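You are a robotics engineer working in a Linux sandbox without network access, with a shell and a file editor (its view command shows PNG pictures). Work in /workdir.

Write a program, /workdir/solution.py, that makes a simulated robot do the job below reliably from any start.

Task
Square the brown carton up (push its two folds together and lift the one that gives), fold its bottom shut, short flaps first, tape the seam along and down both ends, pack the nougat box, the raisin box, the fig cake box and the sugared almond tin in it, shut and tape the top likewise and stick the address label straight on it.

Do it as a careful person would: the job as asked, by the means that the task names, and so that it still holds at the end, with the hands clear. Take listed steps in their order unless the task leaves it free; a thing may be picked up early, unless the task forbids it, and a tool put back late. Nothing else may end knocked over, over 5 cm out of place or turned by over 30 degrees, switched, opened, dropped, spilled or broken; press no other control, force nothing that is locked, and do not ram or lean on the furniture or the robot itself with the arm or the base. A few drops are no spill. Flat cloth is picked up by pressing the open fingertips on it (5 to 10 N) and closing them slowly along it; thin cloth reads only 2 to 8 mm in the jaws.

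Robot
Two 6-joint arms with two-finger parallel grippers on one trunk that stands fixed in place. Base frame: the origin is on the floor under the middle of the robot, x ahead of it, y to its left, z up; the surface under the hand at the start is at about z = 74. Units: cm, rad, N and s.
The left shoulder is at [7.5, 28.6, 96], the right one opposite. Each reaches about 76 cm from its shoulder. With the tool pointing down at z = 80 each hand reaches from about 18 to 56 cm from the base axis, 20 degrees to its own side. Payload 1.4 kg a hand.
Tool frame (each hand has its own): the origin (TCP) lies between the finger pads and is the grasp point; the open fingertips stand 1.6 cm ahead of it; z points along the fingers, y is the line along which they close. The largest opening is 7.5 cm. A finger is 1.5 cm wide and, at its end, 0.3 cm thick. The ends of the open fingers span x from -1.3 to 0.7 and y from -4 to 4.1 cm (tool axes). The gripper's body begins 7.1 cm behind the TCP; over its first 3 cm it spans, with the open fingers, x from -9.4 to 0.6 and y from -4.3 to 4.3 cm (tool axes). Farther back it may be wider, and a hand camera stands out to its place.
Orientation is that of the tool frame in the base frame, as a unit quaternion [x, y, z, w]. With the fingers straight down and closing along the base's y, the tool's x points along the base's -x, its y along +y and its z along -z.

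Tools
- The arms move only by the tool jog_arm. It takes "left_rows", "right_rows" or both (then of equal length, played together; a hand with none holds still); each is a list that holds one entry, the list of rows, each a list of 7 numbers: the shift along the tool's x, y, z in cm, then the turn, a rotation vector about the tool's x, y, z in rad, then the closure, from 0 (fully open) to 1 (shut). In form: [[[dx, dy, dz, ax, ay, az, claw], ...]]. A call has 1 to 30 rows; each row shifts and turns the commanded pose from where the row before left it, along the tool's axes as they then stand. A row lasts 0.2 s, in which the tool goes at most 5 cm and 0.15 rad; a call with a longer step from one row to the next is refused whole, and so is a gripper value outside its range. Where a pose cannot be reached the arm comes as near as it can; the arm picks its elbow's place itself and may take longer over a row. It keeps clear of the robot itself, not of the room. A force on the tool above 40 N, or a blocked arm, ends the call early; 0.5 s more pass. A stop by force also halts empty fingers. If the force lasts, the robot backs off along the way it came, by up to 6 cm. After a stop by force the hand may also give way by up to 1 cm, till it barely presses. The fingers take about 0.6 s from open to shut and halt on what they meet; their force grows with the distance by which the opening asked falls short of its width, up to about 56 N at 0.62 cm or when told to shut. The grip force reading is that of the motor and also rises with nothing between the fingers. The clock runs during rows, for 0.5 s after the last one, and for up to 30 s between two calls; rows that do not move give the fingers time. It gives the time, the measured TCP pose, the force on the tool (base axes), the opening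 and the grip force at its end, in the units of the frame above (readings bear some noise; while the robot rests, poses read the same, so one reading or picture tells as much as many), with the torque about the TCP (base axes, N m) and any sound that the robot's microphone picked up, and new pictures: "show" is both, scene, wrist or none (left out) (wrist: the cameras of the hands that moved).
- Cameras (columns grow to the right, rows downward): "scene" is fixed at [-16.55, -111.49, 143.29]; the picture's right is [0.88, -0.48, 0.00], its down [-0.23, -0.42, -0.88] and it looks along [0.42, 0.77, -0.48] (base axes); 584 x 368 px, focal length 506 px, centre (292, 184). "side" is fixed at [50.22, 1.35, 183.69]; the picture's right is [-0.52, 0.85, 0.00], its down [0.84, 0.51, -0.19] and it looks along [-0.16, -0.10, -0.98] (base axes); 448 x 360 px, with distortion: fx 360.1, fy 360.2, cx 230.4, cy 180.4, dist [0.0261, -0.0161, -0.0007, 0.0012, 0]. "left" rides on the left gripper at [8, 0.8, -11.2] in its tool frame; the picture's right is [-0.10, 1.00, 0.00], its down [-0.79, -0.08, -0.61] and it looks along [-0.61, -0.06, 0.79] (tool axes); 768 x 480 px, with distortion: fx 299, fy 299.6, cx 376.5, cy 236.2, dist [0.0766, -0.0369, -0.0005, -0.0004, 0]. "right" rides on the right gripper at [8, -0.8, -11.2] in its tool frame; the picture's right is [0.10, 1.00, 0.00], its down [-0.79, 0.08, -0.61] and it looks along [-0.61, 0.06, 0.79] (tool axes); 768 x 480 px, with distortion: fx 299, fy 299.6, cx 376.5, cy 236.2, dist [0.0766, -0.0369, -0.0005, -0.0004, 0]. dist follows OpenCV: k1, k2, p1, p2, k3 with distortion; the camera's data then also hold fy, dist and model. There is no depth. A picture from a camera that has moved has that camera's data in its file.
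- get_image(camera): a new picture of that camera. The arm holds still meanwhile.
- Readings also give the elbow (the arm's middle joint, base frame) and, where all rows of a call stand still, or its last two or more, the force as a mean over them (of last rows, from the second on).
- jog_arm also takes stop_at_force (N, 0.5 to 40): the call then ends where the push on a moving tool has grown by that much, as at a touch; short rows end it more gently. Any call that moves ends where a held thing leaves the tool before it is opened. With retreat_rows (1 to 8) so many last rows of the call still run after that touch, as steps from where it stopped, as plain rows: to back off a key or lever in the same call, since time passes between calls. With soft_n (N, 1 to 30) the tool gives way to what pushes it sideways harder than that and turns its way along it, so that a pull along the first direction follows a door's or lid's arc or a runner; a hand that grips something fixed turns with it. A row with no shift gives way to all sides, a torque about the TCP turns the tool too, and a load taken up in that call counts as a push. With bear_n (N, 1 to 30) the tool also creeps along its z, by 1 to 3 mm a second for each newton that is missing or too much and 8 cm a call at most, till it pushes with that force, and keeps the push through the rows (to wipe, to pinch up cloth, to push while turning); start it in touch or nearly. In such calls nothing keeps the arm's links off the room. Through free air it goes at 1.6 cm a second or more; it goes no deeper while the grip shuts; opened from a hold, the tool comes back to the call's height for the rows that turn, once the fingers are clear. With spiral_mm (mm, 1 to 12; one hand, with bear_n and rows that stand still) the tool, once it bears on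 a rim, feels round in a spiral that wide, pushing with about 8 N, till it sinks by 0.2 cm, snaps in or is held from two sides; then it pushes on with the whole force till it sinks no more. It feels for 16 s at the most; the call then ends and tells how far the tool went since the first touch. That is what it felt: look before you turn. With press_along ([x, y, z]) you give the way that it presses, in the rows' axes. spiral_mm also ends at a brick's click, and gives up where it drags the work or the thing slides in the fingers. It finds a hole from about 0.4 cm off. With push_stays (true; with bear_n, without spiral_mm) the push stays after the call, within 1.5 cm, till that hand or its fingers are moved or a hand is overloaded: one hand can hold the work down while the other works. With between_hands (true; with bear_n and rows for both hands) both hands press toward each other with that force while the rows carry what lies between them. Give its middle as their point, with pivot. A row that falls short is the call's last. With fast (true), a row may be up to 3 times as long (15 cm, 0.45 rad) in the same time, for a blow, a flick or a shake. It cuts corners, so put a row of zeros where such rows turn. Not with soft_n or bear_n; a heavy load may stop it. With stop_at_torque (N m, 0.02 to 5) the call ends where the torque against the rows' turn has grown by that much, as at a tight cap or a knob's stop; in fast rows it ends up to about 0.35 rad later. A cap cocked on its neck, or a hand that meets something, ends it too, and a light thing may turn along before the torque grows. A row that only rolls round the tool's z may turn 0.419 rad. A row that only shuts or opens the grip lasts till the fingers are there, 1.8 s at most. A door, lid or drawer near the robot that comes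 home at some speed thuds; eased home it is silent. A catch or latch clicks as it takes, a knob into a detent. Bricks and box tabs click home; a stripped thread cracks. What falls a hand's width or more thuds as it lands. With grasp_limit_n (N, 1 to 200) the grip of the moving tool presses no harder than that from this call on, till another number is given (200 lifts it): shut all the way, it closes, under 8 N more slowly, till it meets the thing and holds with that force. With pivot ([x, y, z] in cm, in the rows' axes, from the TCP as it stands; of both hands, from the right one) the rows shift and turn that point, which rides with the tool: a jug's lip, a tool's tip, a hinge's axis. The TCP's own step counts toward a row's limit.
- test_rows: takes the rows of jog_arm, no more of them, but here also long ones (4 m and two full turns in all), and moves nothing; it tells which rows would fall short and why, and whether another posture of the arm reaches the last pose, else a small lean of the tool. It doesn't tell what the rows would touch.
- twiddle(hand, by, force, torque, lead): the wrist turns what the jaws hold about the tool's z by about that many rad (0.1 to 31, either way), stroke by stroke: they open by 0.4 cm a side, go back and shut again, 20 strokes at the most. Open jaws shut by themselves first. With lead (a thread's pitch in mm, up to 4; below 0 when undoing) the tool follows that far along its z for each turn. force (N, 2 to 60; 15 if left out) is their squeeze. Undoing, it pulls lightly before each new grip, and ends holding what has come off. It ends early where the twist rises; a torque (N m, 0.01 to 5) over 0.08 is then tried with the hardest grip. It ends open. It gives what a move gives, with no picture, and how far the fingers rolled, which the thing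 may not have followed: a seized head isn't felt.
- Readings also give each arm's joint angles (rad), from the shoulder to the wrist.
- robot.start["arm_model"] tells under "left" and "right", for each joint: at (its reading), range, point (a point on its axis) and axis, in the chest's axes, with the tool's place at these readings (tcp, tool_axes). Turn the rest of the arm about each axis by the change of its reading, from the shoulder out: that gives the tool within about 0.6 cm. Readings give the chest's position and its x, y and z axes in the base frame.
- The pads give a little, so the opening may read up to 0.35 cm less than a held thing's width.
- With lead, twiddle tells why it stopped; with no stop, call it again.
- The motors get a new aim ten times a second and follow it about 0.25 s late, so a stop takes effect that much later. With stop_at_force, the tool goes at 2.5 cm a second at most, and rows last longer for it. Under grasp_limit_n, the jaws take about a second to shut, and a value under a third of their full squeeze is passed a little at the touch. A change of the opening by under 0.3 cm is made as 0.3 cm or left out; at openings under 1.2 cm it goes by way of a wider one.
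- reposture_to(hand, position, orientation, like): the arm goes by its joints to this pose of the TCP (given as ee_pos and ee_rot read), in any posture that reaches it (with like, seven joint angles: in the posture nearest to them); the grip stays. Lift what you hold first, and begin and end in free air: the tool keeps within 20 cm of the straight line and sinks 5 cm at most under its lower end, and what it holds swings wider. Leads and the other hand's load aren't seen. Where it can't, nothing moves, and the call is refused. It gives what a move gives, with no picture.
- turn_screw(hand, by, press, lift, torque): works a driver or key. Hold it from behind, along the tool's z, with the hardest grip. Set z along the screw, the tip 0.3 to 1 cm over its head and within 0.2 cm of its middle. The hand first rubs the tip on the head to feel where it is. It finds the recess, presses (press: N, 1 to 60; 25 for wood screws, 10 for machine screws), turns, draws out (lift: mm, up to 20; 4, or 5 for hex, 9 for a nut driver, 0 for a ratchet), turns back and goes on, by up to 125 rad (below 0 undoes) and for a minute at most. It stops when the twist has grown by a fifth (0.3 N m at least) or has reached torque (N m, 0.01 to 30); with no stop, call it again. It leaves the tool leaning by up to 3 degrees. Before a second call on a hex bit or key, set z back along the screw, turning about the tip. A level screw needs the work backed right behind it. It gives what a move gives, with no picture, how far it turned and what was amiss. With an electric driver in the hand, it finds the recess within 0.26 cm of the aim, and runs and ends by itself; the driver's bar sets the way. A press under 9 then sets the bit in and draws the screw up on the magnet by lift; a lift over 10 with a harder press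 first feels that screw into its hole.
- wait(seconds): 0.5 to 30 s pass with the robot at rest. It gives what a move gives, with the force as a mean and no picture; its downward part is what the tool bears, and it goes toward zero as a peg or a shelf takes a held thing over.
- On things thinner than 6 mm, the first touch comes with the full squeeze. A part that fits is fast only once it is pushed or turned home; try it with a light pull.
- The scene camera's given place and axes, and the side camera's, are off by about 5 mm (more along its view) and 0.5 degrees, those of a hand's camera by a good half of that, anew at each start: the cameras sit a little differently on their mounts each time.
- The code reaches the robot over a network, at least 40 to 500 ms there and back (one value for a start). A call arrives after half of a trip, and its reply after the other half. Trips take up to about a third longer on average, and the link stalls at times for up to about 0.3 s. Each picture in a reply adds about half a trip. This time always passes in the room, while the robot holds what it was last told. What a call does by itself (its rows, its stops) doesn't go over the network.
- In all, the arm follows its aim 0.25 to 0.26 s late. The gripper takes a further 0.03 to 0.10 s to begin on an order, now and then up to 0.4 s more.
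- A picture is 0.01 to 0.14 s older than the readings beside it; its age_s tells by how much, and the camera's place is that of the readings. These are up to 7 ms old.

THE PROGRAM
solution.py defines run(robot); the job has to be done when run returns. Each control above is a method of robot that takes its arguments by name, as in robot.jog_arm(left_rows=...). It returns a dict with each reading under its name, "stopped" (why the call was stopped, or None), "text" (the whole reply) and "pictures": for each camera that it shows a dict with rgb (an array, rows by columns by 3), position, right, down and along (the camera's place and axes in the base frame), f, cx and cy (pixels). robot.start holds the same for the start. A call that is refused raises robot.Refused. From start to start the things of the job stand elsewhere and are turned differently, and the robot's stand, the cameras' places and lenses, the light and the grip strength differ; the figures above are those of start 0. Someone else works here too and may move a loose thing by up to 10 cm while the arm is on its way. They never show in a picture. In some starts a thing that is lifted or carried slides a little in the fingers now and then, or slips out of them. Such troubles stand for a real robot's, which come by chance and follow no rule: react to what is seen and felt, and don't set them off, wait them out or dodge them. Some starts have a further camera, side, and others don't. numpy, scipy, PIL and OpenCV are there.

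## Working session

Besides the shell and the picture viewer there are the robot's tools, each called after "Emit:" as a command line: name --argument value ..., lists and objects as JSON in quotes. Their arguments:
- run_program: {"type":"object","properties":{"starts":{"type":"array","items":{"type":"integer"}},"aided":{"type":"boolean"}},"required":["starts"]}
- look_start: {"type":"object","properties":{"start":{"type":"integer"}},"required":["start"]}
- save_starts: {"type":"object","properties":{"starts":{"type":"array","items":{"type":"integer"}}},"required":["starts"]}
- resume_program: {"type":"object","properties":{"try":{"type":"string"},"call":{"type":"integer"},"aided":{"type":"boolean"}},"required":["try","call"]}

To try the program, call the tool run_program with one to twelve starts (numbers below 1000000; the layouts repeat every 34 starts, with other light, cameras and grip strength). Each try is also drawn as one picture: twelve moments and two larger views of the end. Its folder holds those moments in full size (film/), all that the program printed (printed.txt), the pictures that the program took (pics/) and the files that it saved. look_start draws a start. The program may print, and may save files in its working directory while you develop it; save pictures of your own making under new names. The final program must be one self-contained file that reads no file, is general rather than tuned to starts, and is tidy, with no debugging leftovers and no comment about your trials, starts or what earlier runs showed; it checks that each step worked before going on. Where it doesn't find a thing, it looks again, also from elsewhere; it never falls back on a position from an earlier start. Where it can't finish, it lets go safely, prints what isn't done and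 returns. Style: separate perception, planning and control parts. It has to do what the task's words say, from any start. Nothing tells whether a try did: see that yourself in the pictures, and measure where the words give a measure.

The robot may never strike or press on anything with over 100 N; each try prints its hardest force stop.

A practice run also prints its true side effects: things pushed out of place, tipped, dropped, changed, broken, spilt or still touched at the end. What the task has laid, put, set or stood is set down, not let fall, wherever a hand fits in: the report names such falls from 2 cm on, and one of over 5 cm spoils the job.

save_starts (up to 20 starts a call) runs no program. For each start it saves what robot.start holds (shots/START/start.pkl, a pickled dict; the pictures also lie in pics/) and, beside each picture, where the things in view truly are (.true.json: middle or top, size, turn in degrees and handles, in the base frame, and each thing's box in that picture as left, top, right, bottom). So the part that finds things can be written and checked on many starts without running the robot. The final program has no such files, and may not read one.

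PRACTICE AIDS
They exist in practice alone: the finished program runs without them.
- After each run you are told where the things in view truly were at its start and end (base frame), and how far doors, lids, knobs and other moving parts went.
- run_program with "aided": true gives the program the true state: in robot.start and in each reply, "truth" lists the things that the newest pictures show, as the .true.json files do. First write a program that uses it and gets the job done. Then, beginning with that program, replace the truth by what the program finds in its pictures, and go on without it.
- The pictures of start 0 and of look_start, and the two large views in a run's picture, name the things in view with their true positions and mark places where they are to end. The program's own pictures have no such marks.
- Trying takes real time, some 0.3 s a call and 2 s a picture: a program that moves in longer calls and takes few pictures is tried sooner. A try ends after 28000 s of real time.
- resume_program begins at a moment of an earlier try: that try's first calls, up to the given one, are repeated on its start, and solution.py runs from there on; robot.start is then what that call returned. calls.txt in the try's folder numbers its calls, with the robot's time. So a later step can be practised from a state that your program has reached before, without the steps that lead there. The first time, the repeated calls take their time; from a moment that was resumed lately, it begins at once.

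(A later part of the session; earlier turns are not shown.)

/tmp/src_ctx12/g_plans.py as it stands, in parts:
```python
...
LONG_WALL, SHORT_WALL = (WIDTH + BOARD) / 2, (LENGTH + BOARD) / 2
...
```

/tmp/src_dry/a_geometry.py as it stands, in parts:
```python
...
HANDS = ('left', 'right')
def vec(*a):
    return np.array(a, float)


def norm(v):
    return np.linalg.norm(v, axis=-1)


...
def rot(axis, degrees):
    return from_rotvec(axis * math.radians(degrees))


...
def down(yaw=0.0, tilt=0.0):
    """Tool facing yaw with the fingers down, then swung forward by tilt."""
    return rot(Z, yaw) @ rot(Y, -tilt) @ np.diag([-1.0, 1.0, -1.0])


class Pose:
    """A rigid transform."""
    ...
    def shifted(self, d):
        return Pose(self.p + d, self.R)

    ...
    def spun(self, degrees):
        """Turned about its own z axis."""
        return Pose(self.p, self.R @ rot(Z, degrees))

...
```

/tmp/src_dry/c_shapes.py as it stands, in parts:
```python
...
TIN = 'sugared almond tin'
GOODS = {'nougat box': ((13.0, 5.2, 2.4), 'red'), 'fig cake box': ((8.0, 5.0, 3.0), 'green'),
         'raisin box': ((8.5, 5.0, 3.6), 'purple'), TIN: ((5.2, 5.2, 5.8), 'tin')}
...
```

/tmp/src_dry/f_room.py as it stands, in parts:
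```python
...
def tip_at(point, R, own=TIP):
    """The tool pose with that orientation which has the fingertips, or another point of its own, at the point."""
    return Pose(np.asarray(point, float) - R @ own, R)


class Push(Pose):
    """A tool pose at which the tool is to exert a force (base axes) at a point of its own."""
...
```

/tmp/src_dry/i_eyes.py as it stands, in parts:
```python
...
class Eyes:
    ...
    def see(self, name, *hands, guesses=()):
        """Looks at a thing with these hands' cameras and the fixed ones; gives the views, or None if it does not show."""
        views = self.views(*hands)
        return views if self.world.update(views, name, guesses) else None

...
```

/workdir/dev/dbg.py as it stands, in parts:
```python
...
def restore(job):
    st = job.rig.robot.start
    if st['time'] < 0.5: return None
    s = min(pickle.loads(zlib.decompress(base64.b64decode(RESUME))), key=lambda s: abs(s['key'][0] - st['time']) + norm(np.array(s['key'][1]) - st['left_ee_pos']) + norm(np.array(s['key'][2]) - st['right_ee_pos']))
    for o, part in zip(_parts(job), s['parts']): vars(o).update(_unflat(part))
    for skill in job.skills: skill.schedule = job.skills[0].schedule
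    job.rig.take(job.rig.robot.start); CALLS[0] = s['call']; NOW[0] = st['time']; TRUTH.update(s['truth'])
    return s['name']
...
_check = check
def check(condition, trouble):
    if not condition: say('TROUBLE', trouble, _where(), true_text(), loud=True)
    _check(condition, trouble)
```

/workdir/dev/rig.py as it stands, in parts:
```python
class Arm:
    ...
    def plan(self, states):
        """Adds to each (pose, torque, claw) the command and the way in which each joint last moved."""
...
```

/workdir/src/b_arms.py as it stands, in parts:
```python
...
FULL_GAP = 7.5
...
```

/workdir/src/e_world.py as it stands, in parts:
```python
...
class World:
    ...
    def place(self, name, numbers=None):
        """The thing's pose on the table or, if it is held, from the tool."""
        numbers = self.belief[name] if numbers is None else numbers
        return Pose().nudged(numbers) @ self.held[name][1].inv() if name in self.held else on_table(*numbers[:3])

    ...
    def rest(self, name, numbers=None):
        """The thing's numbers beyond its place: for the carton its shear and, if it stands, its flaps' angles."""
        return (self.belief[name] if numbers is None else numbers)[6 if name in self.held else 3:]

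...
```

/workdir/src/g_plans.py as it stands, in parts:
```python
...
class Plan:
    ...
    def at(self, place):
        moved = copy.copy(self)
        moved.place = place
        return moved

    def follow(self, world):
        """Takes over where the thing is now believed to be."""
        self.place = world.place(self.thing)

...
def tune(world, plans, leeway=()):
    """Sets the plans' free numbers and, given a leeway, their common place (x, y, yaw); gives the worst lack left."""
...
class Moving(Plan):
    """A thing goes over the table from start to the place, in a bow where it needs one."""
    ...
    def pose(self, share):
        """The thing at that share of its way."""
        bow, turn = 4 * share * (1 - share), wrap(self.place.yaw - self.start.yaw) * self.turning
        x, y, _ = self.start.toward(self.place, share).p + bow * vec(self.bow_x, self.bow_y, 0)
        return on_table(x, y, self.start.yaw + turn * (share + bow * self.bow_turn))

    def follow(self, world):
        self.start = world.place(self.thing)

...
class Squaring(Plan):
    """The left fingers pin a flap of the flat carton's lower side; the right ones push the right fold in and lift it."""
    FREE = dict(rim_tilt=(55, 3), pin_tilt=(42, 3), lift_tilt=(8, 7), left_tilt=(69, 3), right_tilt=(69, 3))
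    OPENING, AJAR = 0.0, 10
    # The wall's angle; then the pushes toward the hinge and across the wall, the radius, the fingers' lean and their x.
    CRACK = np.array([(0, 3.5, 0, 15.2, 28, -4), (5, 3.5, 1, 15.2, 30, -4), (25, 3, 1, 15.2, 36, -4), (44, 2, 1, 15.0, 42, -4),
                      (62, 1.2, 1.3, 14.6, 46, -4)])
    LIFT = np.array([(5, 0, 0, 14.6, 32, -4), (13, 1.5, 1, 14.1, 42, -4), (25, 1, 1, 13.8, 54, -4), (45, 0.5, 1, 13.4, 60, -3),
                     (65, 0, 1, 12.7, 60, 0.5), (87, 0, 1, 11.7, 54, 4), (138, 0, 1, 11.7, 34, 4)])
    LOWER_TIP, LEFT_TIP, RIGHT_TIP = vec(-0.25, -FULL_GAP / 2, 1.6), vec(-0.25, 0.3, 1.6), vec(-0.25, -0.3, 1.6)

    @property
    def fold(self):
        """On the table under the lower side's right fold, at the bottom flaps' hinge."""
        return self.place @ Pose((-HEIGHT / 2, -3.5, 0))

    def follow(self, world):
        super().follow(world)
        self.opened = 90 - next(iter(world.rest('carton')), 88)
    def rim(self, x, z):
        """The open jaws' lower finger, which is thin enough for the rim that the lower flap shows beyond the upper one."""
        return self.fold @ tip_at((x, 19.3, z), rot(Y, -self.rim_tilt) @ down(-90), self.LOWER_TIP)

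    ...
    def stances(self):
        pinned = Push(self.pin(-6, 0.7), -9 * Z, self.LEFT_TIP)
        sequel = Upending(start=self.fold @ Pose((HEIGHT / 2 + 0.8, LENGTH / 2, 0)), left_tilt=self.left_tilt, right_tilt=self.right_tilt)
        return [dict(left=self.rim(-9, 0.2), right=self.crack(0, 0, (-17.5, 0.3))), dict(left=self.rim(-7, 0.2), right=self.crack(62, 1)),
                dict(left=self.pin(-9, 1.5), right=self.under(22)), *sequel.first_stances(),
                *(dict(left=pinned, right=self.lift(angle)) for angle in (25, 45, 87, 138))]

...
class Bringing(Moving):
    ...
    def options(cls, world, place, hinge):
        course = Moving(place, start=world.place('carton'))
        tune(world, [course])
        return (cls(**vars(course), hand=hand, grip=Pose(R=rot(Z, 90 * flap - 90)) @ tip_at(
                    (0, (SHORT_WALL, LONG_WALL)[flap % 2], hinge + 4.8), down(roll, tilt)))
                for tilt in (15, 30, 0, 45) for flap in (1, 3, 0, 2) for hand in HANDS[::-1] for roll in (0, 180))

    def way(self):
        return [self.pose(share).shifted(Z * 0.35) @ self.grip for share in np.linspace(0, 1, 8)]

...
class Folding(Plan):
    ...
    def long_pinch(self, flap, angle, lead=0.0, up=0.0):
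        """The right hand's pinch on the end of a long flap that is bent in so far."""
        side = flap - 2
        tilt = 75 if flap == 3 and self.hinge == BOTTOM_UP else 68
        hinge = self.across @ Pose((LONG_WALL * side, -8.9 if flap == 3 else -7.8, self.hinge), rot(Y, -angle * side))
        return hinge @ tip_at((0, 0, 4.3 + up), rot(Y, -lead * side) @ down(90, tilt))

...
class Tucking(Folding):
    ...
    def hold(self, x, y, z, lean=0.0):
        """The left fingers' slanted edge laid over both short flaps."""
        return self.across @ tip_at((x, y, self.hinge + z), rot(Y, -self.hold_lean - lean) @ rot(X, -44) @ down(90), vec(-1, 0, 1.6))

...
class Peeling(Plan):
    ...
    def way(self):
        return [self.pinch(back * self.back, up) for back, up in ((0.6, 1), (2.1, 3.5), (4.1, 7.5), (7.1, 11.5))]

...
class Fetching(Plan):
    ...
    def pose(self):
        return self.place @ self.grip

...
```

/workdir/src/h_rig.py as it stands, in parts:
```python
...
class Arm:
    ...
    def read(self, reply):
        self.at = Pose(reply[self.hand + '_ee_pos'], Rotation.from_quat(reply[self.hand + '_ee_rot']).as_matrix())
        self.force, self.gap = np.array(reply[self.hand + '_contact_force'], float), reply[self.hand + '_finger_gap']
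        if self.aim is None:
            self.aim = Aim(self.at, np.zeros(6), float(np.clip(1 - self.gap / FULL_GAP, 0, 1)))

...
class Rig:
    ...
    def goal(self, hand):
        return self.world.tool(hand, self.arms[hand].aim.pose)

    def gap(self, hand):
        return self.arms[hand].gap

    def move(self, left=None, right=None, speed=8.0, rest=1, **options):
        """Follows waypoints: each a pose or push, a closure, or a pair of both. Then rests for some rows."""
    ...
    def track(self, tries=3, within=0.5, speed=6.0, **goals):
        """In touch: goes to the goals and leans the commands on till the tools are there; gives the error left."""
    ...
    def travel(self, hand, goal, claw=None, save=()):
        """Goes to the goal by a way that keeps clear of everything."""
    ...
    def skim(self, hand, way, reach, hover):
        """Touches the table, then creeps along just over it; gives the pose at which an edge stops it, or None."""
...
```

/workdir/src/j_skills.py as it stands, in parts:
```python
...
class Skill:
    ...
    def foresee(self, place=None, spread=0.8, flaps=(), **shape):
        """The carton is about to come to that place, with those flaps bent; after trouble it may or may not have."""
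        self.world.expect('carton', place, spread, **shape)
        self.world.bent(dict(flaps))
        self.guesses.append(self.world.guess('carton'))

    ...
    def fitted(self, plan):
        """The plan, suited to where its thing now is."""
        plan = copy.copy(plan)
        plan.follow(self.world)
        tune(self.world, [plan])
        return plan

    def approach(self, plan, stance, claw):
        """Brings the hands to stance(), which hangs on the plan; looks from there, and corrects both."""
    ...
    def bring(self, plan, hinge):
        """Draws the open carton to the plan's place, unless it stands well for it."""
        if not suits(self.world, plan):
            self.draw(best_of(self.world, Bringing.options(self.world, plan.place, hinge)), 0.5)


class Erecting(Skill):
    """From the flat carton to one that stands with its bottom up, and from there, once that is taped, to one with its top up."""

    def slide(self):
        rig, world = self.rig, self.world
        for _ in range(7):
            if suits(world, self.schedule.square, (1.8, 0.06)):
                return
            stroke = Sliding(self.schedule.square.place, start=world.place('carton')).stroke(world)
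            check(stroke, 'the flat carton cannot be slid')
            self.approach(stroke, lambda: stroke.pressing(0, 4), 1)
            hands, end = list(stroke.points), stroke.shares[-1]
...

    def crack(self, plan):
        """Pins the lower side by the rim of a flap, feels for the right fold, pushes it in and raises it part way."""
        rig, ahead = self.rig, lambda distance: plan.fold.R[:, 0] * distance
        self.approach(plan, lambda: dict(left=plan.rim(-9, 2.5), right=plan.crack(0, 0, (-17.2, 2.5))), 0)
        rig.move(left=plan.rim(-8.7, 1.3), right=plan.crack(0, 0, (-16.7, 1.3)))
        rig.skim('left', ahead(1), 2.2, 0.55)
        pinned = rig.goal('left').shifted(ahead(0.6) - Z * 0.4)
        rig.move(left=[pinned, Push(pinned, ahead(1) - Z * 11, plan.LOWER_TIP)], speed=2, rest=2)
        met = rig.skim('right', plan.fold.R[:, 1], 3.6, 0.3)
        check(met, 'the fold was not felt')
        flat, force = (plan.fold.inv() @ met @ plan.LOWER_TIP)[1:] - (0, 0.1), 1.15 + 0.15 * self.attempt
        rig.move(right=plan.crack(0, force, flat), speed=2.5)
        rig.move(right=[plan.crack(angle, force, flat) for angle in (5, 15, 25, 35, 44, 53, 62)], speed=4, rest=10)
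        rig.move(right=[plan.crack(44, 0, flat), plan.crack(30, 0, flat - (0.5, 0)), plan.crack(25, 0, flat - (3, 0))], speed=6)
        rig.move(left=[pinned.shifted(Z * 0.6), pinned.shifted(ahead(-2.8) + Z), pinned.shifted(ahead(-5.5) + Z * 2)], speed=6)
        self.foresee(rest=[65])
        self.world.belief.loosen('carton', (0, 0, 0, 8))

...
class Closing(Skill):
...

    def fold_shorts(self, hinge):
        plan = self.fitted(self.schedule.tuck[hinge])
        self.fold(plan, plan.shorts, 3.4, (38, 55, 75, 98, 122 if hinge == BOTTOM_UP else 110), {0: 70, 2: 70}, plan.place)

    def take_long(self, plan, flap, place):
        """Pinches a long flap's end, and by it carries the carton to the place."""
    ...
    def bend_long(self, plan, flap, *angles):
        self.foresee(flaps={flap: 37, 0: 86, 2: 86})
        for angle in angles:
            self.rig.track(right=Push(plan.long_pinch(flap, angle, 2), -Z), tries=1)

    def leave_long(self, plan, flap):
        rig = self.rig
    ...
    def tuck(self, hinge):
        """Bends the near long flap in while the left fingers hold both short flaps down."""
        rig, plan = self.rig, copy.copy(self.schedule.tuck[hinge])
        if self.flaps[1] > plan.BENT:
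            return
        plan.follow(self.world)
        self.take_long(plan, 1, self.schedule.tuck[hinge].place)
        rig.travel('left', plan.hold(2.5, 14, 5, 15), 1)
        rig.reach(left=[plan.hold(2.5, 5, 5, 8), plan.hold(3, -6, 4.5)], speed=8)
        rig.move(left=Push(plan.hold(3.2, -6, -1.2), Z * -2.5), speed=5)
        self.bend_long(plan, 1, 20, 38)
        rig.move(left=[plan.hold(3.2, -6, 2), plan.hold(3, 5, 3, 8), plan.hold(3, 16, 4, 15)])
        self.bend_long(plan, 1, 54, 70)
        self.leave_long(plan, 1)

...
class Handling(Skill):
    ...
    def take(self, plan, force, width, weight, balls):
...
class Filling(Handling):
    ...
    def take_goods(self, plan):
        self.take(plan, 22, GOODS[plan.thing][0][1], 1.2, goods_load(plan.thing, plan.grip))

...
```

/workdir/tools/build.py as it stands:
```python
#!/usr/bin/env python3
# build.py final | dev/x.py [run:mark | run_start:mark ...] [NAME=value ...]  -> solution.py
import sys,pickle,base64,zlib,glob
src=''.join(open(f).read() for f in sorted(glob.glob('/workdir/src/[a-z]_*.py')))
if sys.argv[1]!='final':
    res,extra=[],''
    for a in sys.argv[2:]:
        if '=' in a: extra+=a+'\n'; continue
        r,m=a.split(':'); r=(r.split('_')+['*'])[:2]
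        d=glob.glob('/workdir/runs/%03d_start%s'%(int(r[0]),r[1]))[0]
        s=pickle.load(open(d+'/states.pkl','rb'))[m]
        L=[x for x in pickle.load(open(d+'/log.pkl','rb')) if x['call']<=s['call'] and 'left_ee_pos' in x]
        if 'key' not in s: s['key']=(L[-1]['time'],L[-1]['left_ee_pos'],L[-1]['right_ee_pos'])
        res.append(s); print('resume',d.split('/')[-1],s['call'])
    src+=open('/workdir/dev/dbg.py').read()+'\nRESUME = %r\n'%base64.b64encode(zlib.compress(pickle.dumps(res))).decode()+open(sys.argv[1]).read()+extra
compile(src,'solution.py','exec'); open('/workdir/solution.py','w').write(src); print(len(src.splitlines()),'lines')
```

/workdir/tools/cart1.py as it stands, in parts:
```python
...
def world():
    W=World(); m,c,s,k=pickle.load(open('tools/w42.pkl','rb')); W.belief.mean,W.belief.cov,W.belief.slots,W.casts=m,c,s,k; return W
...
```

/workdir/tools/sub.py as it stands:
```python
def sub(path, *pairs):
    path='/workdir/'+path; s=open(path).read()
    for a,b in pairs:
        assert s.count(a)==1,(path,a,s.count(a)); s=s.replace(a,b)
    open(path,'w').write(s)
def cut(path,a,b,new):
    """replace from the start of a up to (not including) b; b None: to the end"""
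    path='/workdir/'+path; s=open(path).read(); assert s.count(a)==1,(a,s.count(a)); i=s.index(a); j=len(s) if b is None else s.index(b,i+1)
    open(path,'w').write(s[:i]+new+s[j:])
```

```bash
cd /workdir && cat > /tmp/e1.py <<'EOF'
exec(open('/workdir/tools/sub.py').read())
sub('src/g_plans.py',
("""    LOWER_TIP, LEFT_TIP, RIGHT_TIP = vec(-0.25, -FULL_GAP / 2, 1.6), vec(-0.25, 0.3, 1.6), vec(-0.25, -0.3, 1.6)
""","""    RIM_TIP, LOWER_TIP, LEFT_TIP, RIGHT_TIP = (vec(-0.25, y, 1.6) for y in (FULL_GAP / 2, -FULL_GAP / 2, 0.3, -0.3))
"""),
("tip_at((x, 19.3, z), rot(Y, -self.rim_tilt) @ down(-90), self.LOWER_TIP)","tip_at((x, 20, z), rot(Y, -self.rim_tilt) @ down(90), self.RIM_TIP)"),
("dict(left=self.rim(-9, 0.2), right=self.crack(0, 0, (-17.5, 0.3))), dict(left=self.rim(-7, 0.2), right=self.crack(62, 1))",
 "dict(left=self.rim(-9.5, 0.2), right=self.crack(0, 0, (-17.5, 0.3))), dict(left=self.rim(-7, 0.2), right=self.crack(56, 1))"),
("""        course = Moving(place, start=world.place('carton'))
        tune(world, [course])
        return (cls(**vars(course), hand=hand, grip=Pose(R=rot(Z, 90 * flap - 90)) @ tip_at(
                    (0, (SHORT_WALL, LONG_WALL)[flap % 2], hinge + 4.8), down(roll, tilt)))
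                for tilt in (15, 30, 0, 45) for flap in (1, 3, 0, 2) for hand in HANDS[::-1] for roll in (0, 180))
""","""        course, angles = Moving(place, start=world.place('carton')), world.rest('carton')[1:]
        tune(world, [course])
        flaps = [Pose().spun(90 * flap - 90) @ Pose((0, (SHORT_WALL, LONG_WALL)[flap % 2], hinge), rot(X, angles[flap]))
                 for flap in (1, 3, 0, 2) if angles[flap] < max(30, min(angles) + 1)]
        return (cls(**vars(course), hand=hand, grip=flap @ tip_at(Z * 4.8, down(roll, tilt)))
                for tilt in (15, 30, 0, 45) for flap in flaps for hand in HANDS[::-1] for roll in (0, 180))
"""))
sub('src/j_skills.py',
("self.take(plan, 22, GOODS","self.take(plan, 18 if plan.thing == TIN else 14, GOODS"),
("""to one with its top up.\"\"\"
""","""to one with its top up.\"\"\"
    ATTEMPTS, hover = 8, 0.52
"""))
cut('src/j_skills.py',"    def crack(self, plan):","        met = rig.skim('right'",'''    def pin_rim(self, plan):
        """Runs the left finger against the upper flap's edge and presses on the rim before it; gives that pose.
        Its height, against that at which it presses on the table, tells what it has met."""
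        rig, ahead = self.rig, plan.fold.R[:, 0]

        def press(pose):
            rig.move(left=[pose, Push(pose, ahead - Z * 11, plan.RIM_TIP)], speed=2, rest=2)
            return (rig.at('left') @ plan.RIM_TIP)[2]

        table = press(plan.rim(-9.6, -0.1))
        rig.move(left=[plan.rim(-9.6, 0), plan.rim(-9.3, 1.3)])
        rig.skim('left', ahead, 2.8, self.hover)
        pinned = rig.goal('left').shifted(ahead * 0.6 - Z * 0.65)
        height = press(pinned) - table
        self.hover = np.clip(self.hover + 0.12 * (height <= 0.12) - 0.15 * (height >= 0.5), 0.25, 0.85)
        check(0.12 < height < 0.5, 'the finger has missed the rim')
        return pinned.shifted(Z * 0.25)

    def crack(self, plan):
        """Pins the lower side by the rim of a flap, feels for the right fold, pushes it in and raises it part way."""
        rig, ahead = self.rig, lambda distance: plan.fold.R[:, 0] * distance
        self.approach(plan, lambda: dict(left=plan.rim(-9.6, 2.5), right=plan.crack(0, 0, (-17.2, 2.5))), 0)
        rig.move(left=plan.rim(-9.6, 1.0), right=plan.crack(0, 0, (-16.7, 1.3)))
        pinned = self.pin_rim(plan)
''')
sub('src/j_skills.py',
("1.15 + 0.15 * self.attempt","1.15 + 0.08 * self.attempt"),
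("(5, 15, 25, 35, 44, 53, 62)","(5, 15, 25, 35, 45, 56)"),
("self.foresee(rest=[65])","self.foresee(rest=[70])"),
("""    def fold_shorts(self, hinge):
        plan""","""    def restore(self, hinge, *stations):
        \"\"\"After trouble, draws the carton back to the station that it is turned most like, while a flap stands up to draw it by.\"\"\"
        if self.attempt and min(self.flaps) < 30:
            self.bring(min((plans[hinge] for plans in stations), key=lambda plan: plan.place.gap(self.world.place('carton'))[1]), hinge)

    def fold_shorts(self, hinge):
        self.restore(hinge, self.schedule.tuck)
        plan"""),
("""            self.rig.track(right=Push(plan.long_pinch(flap, angle, 2), -Z), tries=1)
""","""            self.rig.track(right=Push(plan.long_pinch(flap, angle, 2), -Z), tries=1)
            check(norm(self.rig.arms['right'].force) < 20, 'a long flap does not give')
"""),
("""            return
        plan.follow(self.world)
        self.take_long(plan, 1, self.schedule.tuck[hinge].place)
        rig.travel('left', plan.hold(2.5, 14, 5, 15), 1)
""","""            return
        self.restore(hinge, self.schedule.tuck)
        plan.follow(self.world)
        self.take_long(plan, 1, self.schedule.tuck[hinge].place)
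        rig.travel('left', plan.hold(2.5, 14, 5, 15), 1)
        if self.eyes.see('carton', *HANDS):
            plan.follow(self.world)
"""),
("""        rig.move(left=Push(plan.hold(3.2, -6, -1.2), Z * -2.5), speed=5)
""","""        rig.move(left=Push(plan.hold(3.2, -6, -1.2), Z * -2.5), speed=5)
        check(norm(rig.arms['left'].error) < 2.2, 'the short flaps do not go down')
"""),
("""            return
        plan.follow(self.world)
        self.take_long(plan, 3,""","""            return
        self.restore(hinge, self.schedule.tuck, self.schedule.seal)
        plan.follow(self.world)
        self.take_long(plan, 3,"""))
EOF
python3 /tmp/e1.py && cat dev/dbg.py | head -120
```

```text
# ---- development only
import json, pickle, time, base64, zlib, re, sys, traceback
np.set_printoptions(precision=1, suppress=True, linewidth=200)
NOW = [0]
LOG, TRUTH, STATES, CALLS, T0 = [], {}, {}, [0], time.time()
TRACE = open('trace.txt', 'w')
def tidy(s): return re.sub(r'(?<=\d)\.(?=[ \]])', '', re.sub(r'\[ +', '[', re.sub(' +', ' ', s)))
def say(*a, loud=False):
    s = tidy('#%d ' % CALLS[0] + ' '.join('%.2f' % v if isinstance(v, float) else str(v) for v in a))
    TRACE.write(s + '\n'); TRACE.flush()
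    if loud: print(s)
def _truths(reply):
    for t in reply.get('truth') or []:
        TRUTH[t['name'].replace('brown carton ', '').replace('brown carton', 'front wall')] = dict(t, call=CALLS[0])
def _where():
    f, o = sys._getframe(2), []
    while f and len(o) < 3:
        if not isinstance(f.f_locals.get('self'), Rig) and f.f_code.co_name[0] not in '<_': o.append('%s:%d' % (f.f_code.co_name, f.f_lineno))
        f = f.f_back
    return ' '.join(o)
_call = Rig.call
def _dcall(self, name, **args):
    r = _call(self, name, **args); CALLS[0] += 1; _truths(r); NOW[0] = r.get('time', NOW[0])
    LOG.append(dict({k: v for k, v in r.items() if k not in ('pictures', 'text')}, call=CALLS[0], name=name, args=args, where=_where(), real=time.time() - T0,
                    err={h: a.error for h, a in self.arms.items()}, flaws={h: self.world.belief[h].copy() for h in HANDS}))
    for k, v in r.items():
        if 'out of reach' in k: say('!!', k[:5], str(v)[:110], _where(), loud=True)
    if r.get('stopped'): say('!!', r['stopped'][:110], _where(), loud=True)
    if r.get('heard'): say('heard', r['heard'])
    for c, p in (r.get('pictures') or {}).items():
        cv2.imwrite('c%03d_%s.png' % (CALLS[0], c), p['rgb'][:, :, ::-1])
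        json.dump({k: np.asarray(v).tolist() for k, v in p.items() if k != 'rgb'}, open('c%03d_%s.json' % (CALLS[0], c), 'w'))
    return r
Rig.call = _dcall
_jog = Rig.jog
def _djog(self, *a):
    try: _jog(self, *a)
    finally: LOG[-1]['err'] = {h: a.error for h, a in self.arms.items()}
Rig.jog = _djog
_init = Rig.__init__
def _dinit(self, robot, world):
    if robot.start['time'] < 0.5: return _init(self, robot, world)
    self.robot, self.world, self.heard, self.arms = robot, world, '', {hand: Arm(hand) for hand in HANDS}
Rig.__init__ = _dinit
def true_state():
    """middle pose (z toward the top), shear, top flaps, bottom flaps of the newest truth; None if too few parts"""
    T = {k: v for k, v in TRUTH.items() if v['call'] >= CALLS[0] - 3}
    th = next((T[k]['now'] for k in ('left wall', 'right wall') if k in T), None)
    if th is None: return None
    cs = cos_sin; d = vec(-cs(th)[0], cs(th)[1], 0); n = vec(cs(th)[1], cs(th)[0], 0); a, b = [], []
    for w, (c, out) in {'front': (vec(0, -7.5, 0), -Y), 'back': (vec(0, -7.5, 0) + 15 * d, Y), 'left': (vec(11, -7.5, 0) + 7.5 * d, n), 'right': (vec(-11, -7.5, 0) + 7.5 * d, -n)}.items():
        if w + ' wall' in T: a.append(c); b.append(T[w + ' wall']['centre'])
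        for end, sg in (('bottom', -1), ('top', 1)):
            t = T.get('%s %s flap' % (w, end))
            if t: co, si = cs(t['now']); a.append(c + Z * sg * ((4.8 if w in ('front', 'back') else 4.4) + 3.75 * co) - out * 3.75 * si); b.append(t['centre'])
    if len(a) < 4: return None
    a, b = np.array(a), np.array(b, float); R = Rotation.align_vectors(b - b.mean(0), a - a.mean(0))[0].as_matrix(); K = Pose(b.mean(0) - R @ a.mean(0), R)
    fl = lambda end: np.array([T.get('%s %s flap' % (w, end), {}).get('now', np.nan) for w in ('left', 'back', 'right', 'front')])
    return K @ Pose((-7.5 * cs(th)[0], -7.5 + 7.5 * cs(th)[1], 0)), 90 - th, fl('top'), fl('bottom')
def true_text(name='carton'):
    if name != 'carton':
        t = TRUTH.get({'gun': 'red tape gun', 'feeder': 'address label', 'label': 'address label'}.get(name, name))
        return '' if not t or t['call'] < CALLS[0] - 14 else 'TRUE %s y%s t%s' % (np.array(t['centre']), t.get('yaw'), t.get('tilt'))
    st = true_state()
    if not st: return ''
    M, sh, top, bot = st; up = M.R[2, 2]
    if abs(up) > 0.9: return 'TRUE %s yaw %.0f sh %.0f up%s low%s' % (M.p, M.yaw, sh * np.sign(up), *[f.round() for f in ((top, bot) if up > 0 else (bot[[0, 3, 2, 1]], top[[0, 3, 2, 1]]))])
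    return 'TRUE %s z-axis %.0f/%.0f sh %.0f T%s B%s' % (M.p, heading(M.R[:, 2]), math.degrees(math.asin(up)), sh, top.round(), bot.round())
#FLAT
def _flat(v):
    if isinstance(v, partial): return ('PARTIAL', _flat(v.func), _flat(list(v.args)), _flat(v.keywords))
    if callable(v) and hasattr(v, '__qualname__'): return ('NAME', v.__qualname__)
    if type(v).__name__ in globals() and hasattr(v, '__dict__'): return ('OBJ', type(v).__name__, _flat({k: x for k, x in vars(v).items() if k not in ('robot', 'rig', 'world', 'eyes', 'last', 'skills')}))
    if isinstance(v, dict): return {k: _flat(x) for k, x in v.items()}
    if isinstance(v, list): return [_flat(x) for x in v]
    if v is BOX or v is DRUM: return ('NAME', 'BOX' if v is BOX else 'DRUM')
    if isinstance(v, tuple): return ('TUPLE', [_flat(x) for x in v])
    return v
def _unflat(v):
    if isinstance(v, tuple) and v and isinstance(v[0], str):
        if v[0] == 'PARTIAL': return partial(_unflat(v[1]), *_unflat(v[2]), **_unflat(v[3]))
        if v[0] == 'NAME': return eval(v[1], globals())
        if v[0] == 'TUPLE': return tuple(_unflat(v[1]))
        if v[0] == 'OBJ': o = object.__new__(globals()[v[1]]); vars(o).update(_unflat(v[2])); return o
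    if isinstance(v, dict): return {k: _unflat(x) for k, x in v.items()}
    if isinstance(v, list): return [_unflat(x) for x in v]
    return v
#FLAT
def _parts(job): return (job.world, job.rig, *job.skills)
def mark(job, name):
    STATES[name] = dict(call=CALLS[0], name=name, parts=[_flat(o)[2] for o in _parts(job)], truth=dict(TRUTH),
                        key=(NOW[0], job.rig.arms['left'].at.p, job.rig.arms['right'].at.p))
    pickle.dump(STATES, open('states.pkl', 'wb')); pickle.dump(LOG, open('log.pkl', 'wb'))
    say('== mark', name, 'sim %.0f real %.0f' % (next((r['time'] for r in LOG[::-1] if 'time' in r), 0), time.time() - T0))
def restore(job):
    st = job.rig.robot.start
    if st['time'] < 0.5: return None
    s = min(pickle.loads(zlib.decompress(base64.b64decode(RESUME))), key=lambda s: abs(s['key'][0] - st['time']) + norm(np.array(s['key'][1]) - st['left_ee_pos']) + norm(np.array(s['key'][2]) - st['right_ee_pos']))
    for o, part in zip(_parts(job), s['parts']): vars(o).update(_unflat(part))
    for skill in job.skills: skill.schedule = job.skills[0].schedule
    job.rig.take(job.rig.robot.start); CALLS[0] = s['call']; NOW[0] = st['time']; TRUTH.update(s['truth'])
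    return s['name']
_find, _update = World.find, World.update
def _dfind(self, views, name, *a, **k):
    t = time.time(); ok = _find(self, views, name, *a, **k)
    say('find', name, self.belief[name] if ok else 'NONE', true_text(name), '%.0fs' % (time.time() - t)); return ok
def _dupdate(self, views, name, guesses=()):
    t = time.time(); before = self.belief[name].copy()
    pickle.dump(_flat([self, name, list(guesses), [(v.name, getattr(v, 'tool', None), v.arms, v.cast, v.call) for v in views]]), open('fit%03d.pkl' % CALLS[0], 'wb'))
    fit = _update(self, views, name, guesses)
    say('see', name, ''.join(v.name[0] for v in views), before, '->', *((self.belief[name], '%.0f %.2f' % fit.support(name)) if fit else ('NONE',)), true_text(name),
        *['%s %s %.0f %.2f' % (n, self.belief[n] * (1, 1, 1, 57, 57, 57), *fit.support(n)) for n in self.held if fit and n in fit.numbers], '%.0fs' % (time.time() - t))
    return fit
World.find, World.update = _dfind, _dupdate
_view = Rig.view
def _dview(self, *a):
    v = _view(self, *a); v.call = CALLS[0]; return v
Rig.view = _dview
```

```bash
cd /workdir && python3 tools/build.py dev/x_job.py STOP=None PATIENCE=8 && timeout 400 python3 tools/dry.py "[8]" 2>&1 | tail -12; cat tools/dry.py | head -70
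```

```text
2973 lines
8 sim 79 calls 31 pics 15 cpu 11 fig(31,49) slidelr1.0 | TROUBLE square the carton up: the finger has missed the rim (square135 crack163 pin_rim155)
# dry.py "range(34)" [v]: the whole job on a kinematic stand-in, with true places
exec(open('/workdir/tools/vis.py').read())
import traceback
V=len(sys.argv)>2
class Fake:
    Refused=KeyError
    def __init__(s,k): s.start=pickle.load(open('/workdir/shots/%d/start.pkl'%[j for j in range(k%34,1000,34) if os.path.exists('/workdir/shots/%d/start.pkl'%j)][0],'rb'))
def note(s):
    if s.split(':')[0] not in [n.split(':')[0] for n in NOTES]: NOTES.append(s)
def jog(self,steps,options):
    global SIM,NC; SIM+=0.2*len(steps)+0.8; NC+=1; self.heard+='rip'
    where=sys._getframe(2).f_code.co_name; f=sys._getframe(2)
    while isinstance(f.f_locals.get('self'),(Rig,Eyes)): f=f.f_back
    tag='%s%d'%(f.f_code.co_name,f.f_lineno)+('<'+f.f_back.f_code.co_name if f.f_code.co_name in ('approach','roll') else '')
    for h in steps[0]:
        arm=self.arms[h]; q=np.array([solve_arm(h,s[h].pose)[0] for s in steps]); ms=[solve_arm(h,s[h].command) for s in steps]
        m=min(min(st,*(a-JOINT_LOW),*(JOINT_HIGH-a)) for a,st in ms)
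        if m<0.0: note('%s %s J:%.2f'%(tag,h[0],m))
        if where!='travel':
            room=self.room(h,None,('carton',*[n for n in CUR if n in self.world.shapes])); room.others=None; g=room.gaps(q)
            if g[:,:2].min()<-0.3: note('%s %s trunk:%.1f'%(tag,h[0],g[:,:2].min()))
            if g[:,3:].min()<0.2: note('%s %s thing:%.1f'%(tag,h[0],g[:,3:].min()))
        arm.aim=steps[-1][h]; arm.at=arm.aim.pose
        arm.gap=FULL_GAP*(1-arm.aim.claw) if arm.aim.claw<1 else f.f_locals.get('width',arm.gap if arm.weight else 0.3)
    a=arms_apart(*[np.array([solve_arm(h,s[h].command if h in s else self.arms[h].aim.command)[0] for s in steps]) for h in HANDS]).min()
    if a<1.5: note('%s apart:%.1f'%(tag,a))
Rig.jog=jog
def wait(self,t):
    global SIM; SIM+=t
Rig.wait=wait
Rig.skim=lambda self,h,way,reach,hover:(self.move(**{h:self.goal(h).shifted(way*1.8+Z*(TABLE+hover-(self.goal(h)@TIP)[2]))}),self.goal(h))[1]
def see(self,name,*hands,guesses=()):
    global NP; NP+=len(hands)+2
    if guesses: self.world.expect(name,*guesses[-1])
    return [1]
Eyes.see=see; Eyes.views=lambda *a:[]; World.colour=lambda *a:None; World.update=lambda *a:True
def survey(self):
    o=oracle(S); 
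    for n in o.shapes: self.world.put(n,o.shapes[n],o.belief[n],[.3]*3)
    self.world.floor=TABLE; self.rest(*HANDS)
Eyes.survey=survey
Skill.insist=lambda self,step,*a:step(*a)
_take=Handling.take
def take(self,plan,*a):
    CUR[:]=[plan.thing]
    if plan.wants(self.world).max()>2.5: note('take %s lack:%.0f'%(plan.thing[:3],plan.wants(self.world).max()))
    _take(self,plan,*a)
Handling.take=take
_sd=Handling.set_down
def sd(self,plan):
    CUR[:]=[plan.thing]
    if plan.thing!='gun': DID.append('%s(%.0f,%.0f)%s'%(plan.thing[:3],*plan.place.p[:2],'!%.0f'%plan.lack if plan.lack>1.5 else ''))
    _sd(self,plan)
Handling.set_down=sd
_st=Sliding.stroke
_dr=Skill.draw
def dr(self,move,width):
    CUR[:]=[move.thing]
    if move.thing=='gun': DID.append('draw%.0f/%.0f!%.0f'%(move.start.gap(move.place)[0],57*move.start.gap(move.place)[1],move.lack))
    _dr(self,move,width)
Skill.draw=dr
def st(self,w):
    r=_st(self,w); DID.append('slide%s%.1f'%(''.join(h[0] for h in r.points),r.shares[-1]) if r else 'NOSLIDE'); return r
Sliding.stroke=st
_bo=Bringing.options.__func__
_way=Bringing.way
def way(self):
    if sys._getframe(1).f_code.co_name!='stances' and self.thing=='carton' and self.crowding(job.world).max()>2: note('carry %s:%.0f'%(sys._getframe(1).f_code.co_name,self.crowding(job.world).max()))
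    return _way(self)
Bringing.way=way
```

```bash
cd /workdir && python3 - <<'EOF'
s=open('tools/dry.py').read()
s=s.replace("Rig.jog=jog\n","Rig.jog=jog\n_check=check\ndef check(c,t):\n    if t!='the finger has missed the rim': _check(c,t)\n",1)
open('tools/dry.py','w').write(s)
EOF
timeout 400 python3 tools/dry.py "[8]" 2>&1 | tail -12
```

```text
8 sim 1110 calls 448 pics 202 cpu 31 fig(31,49) slidelr1.0 bring bring | crack170 l trunk:-0.3
```

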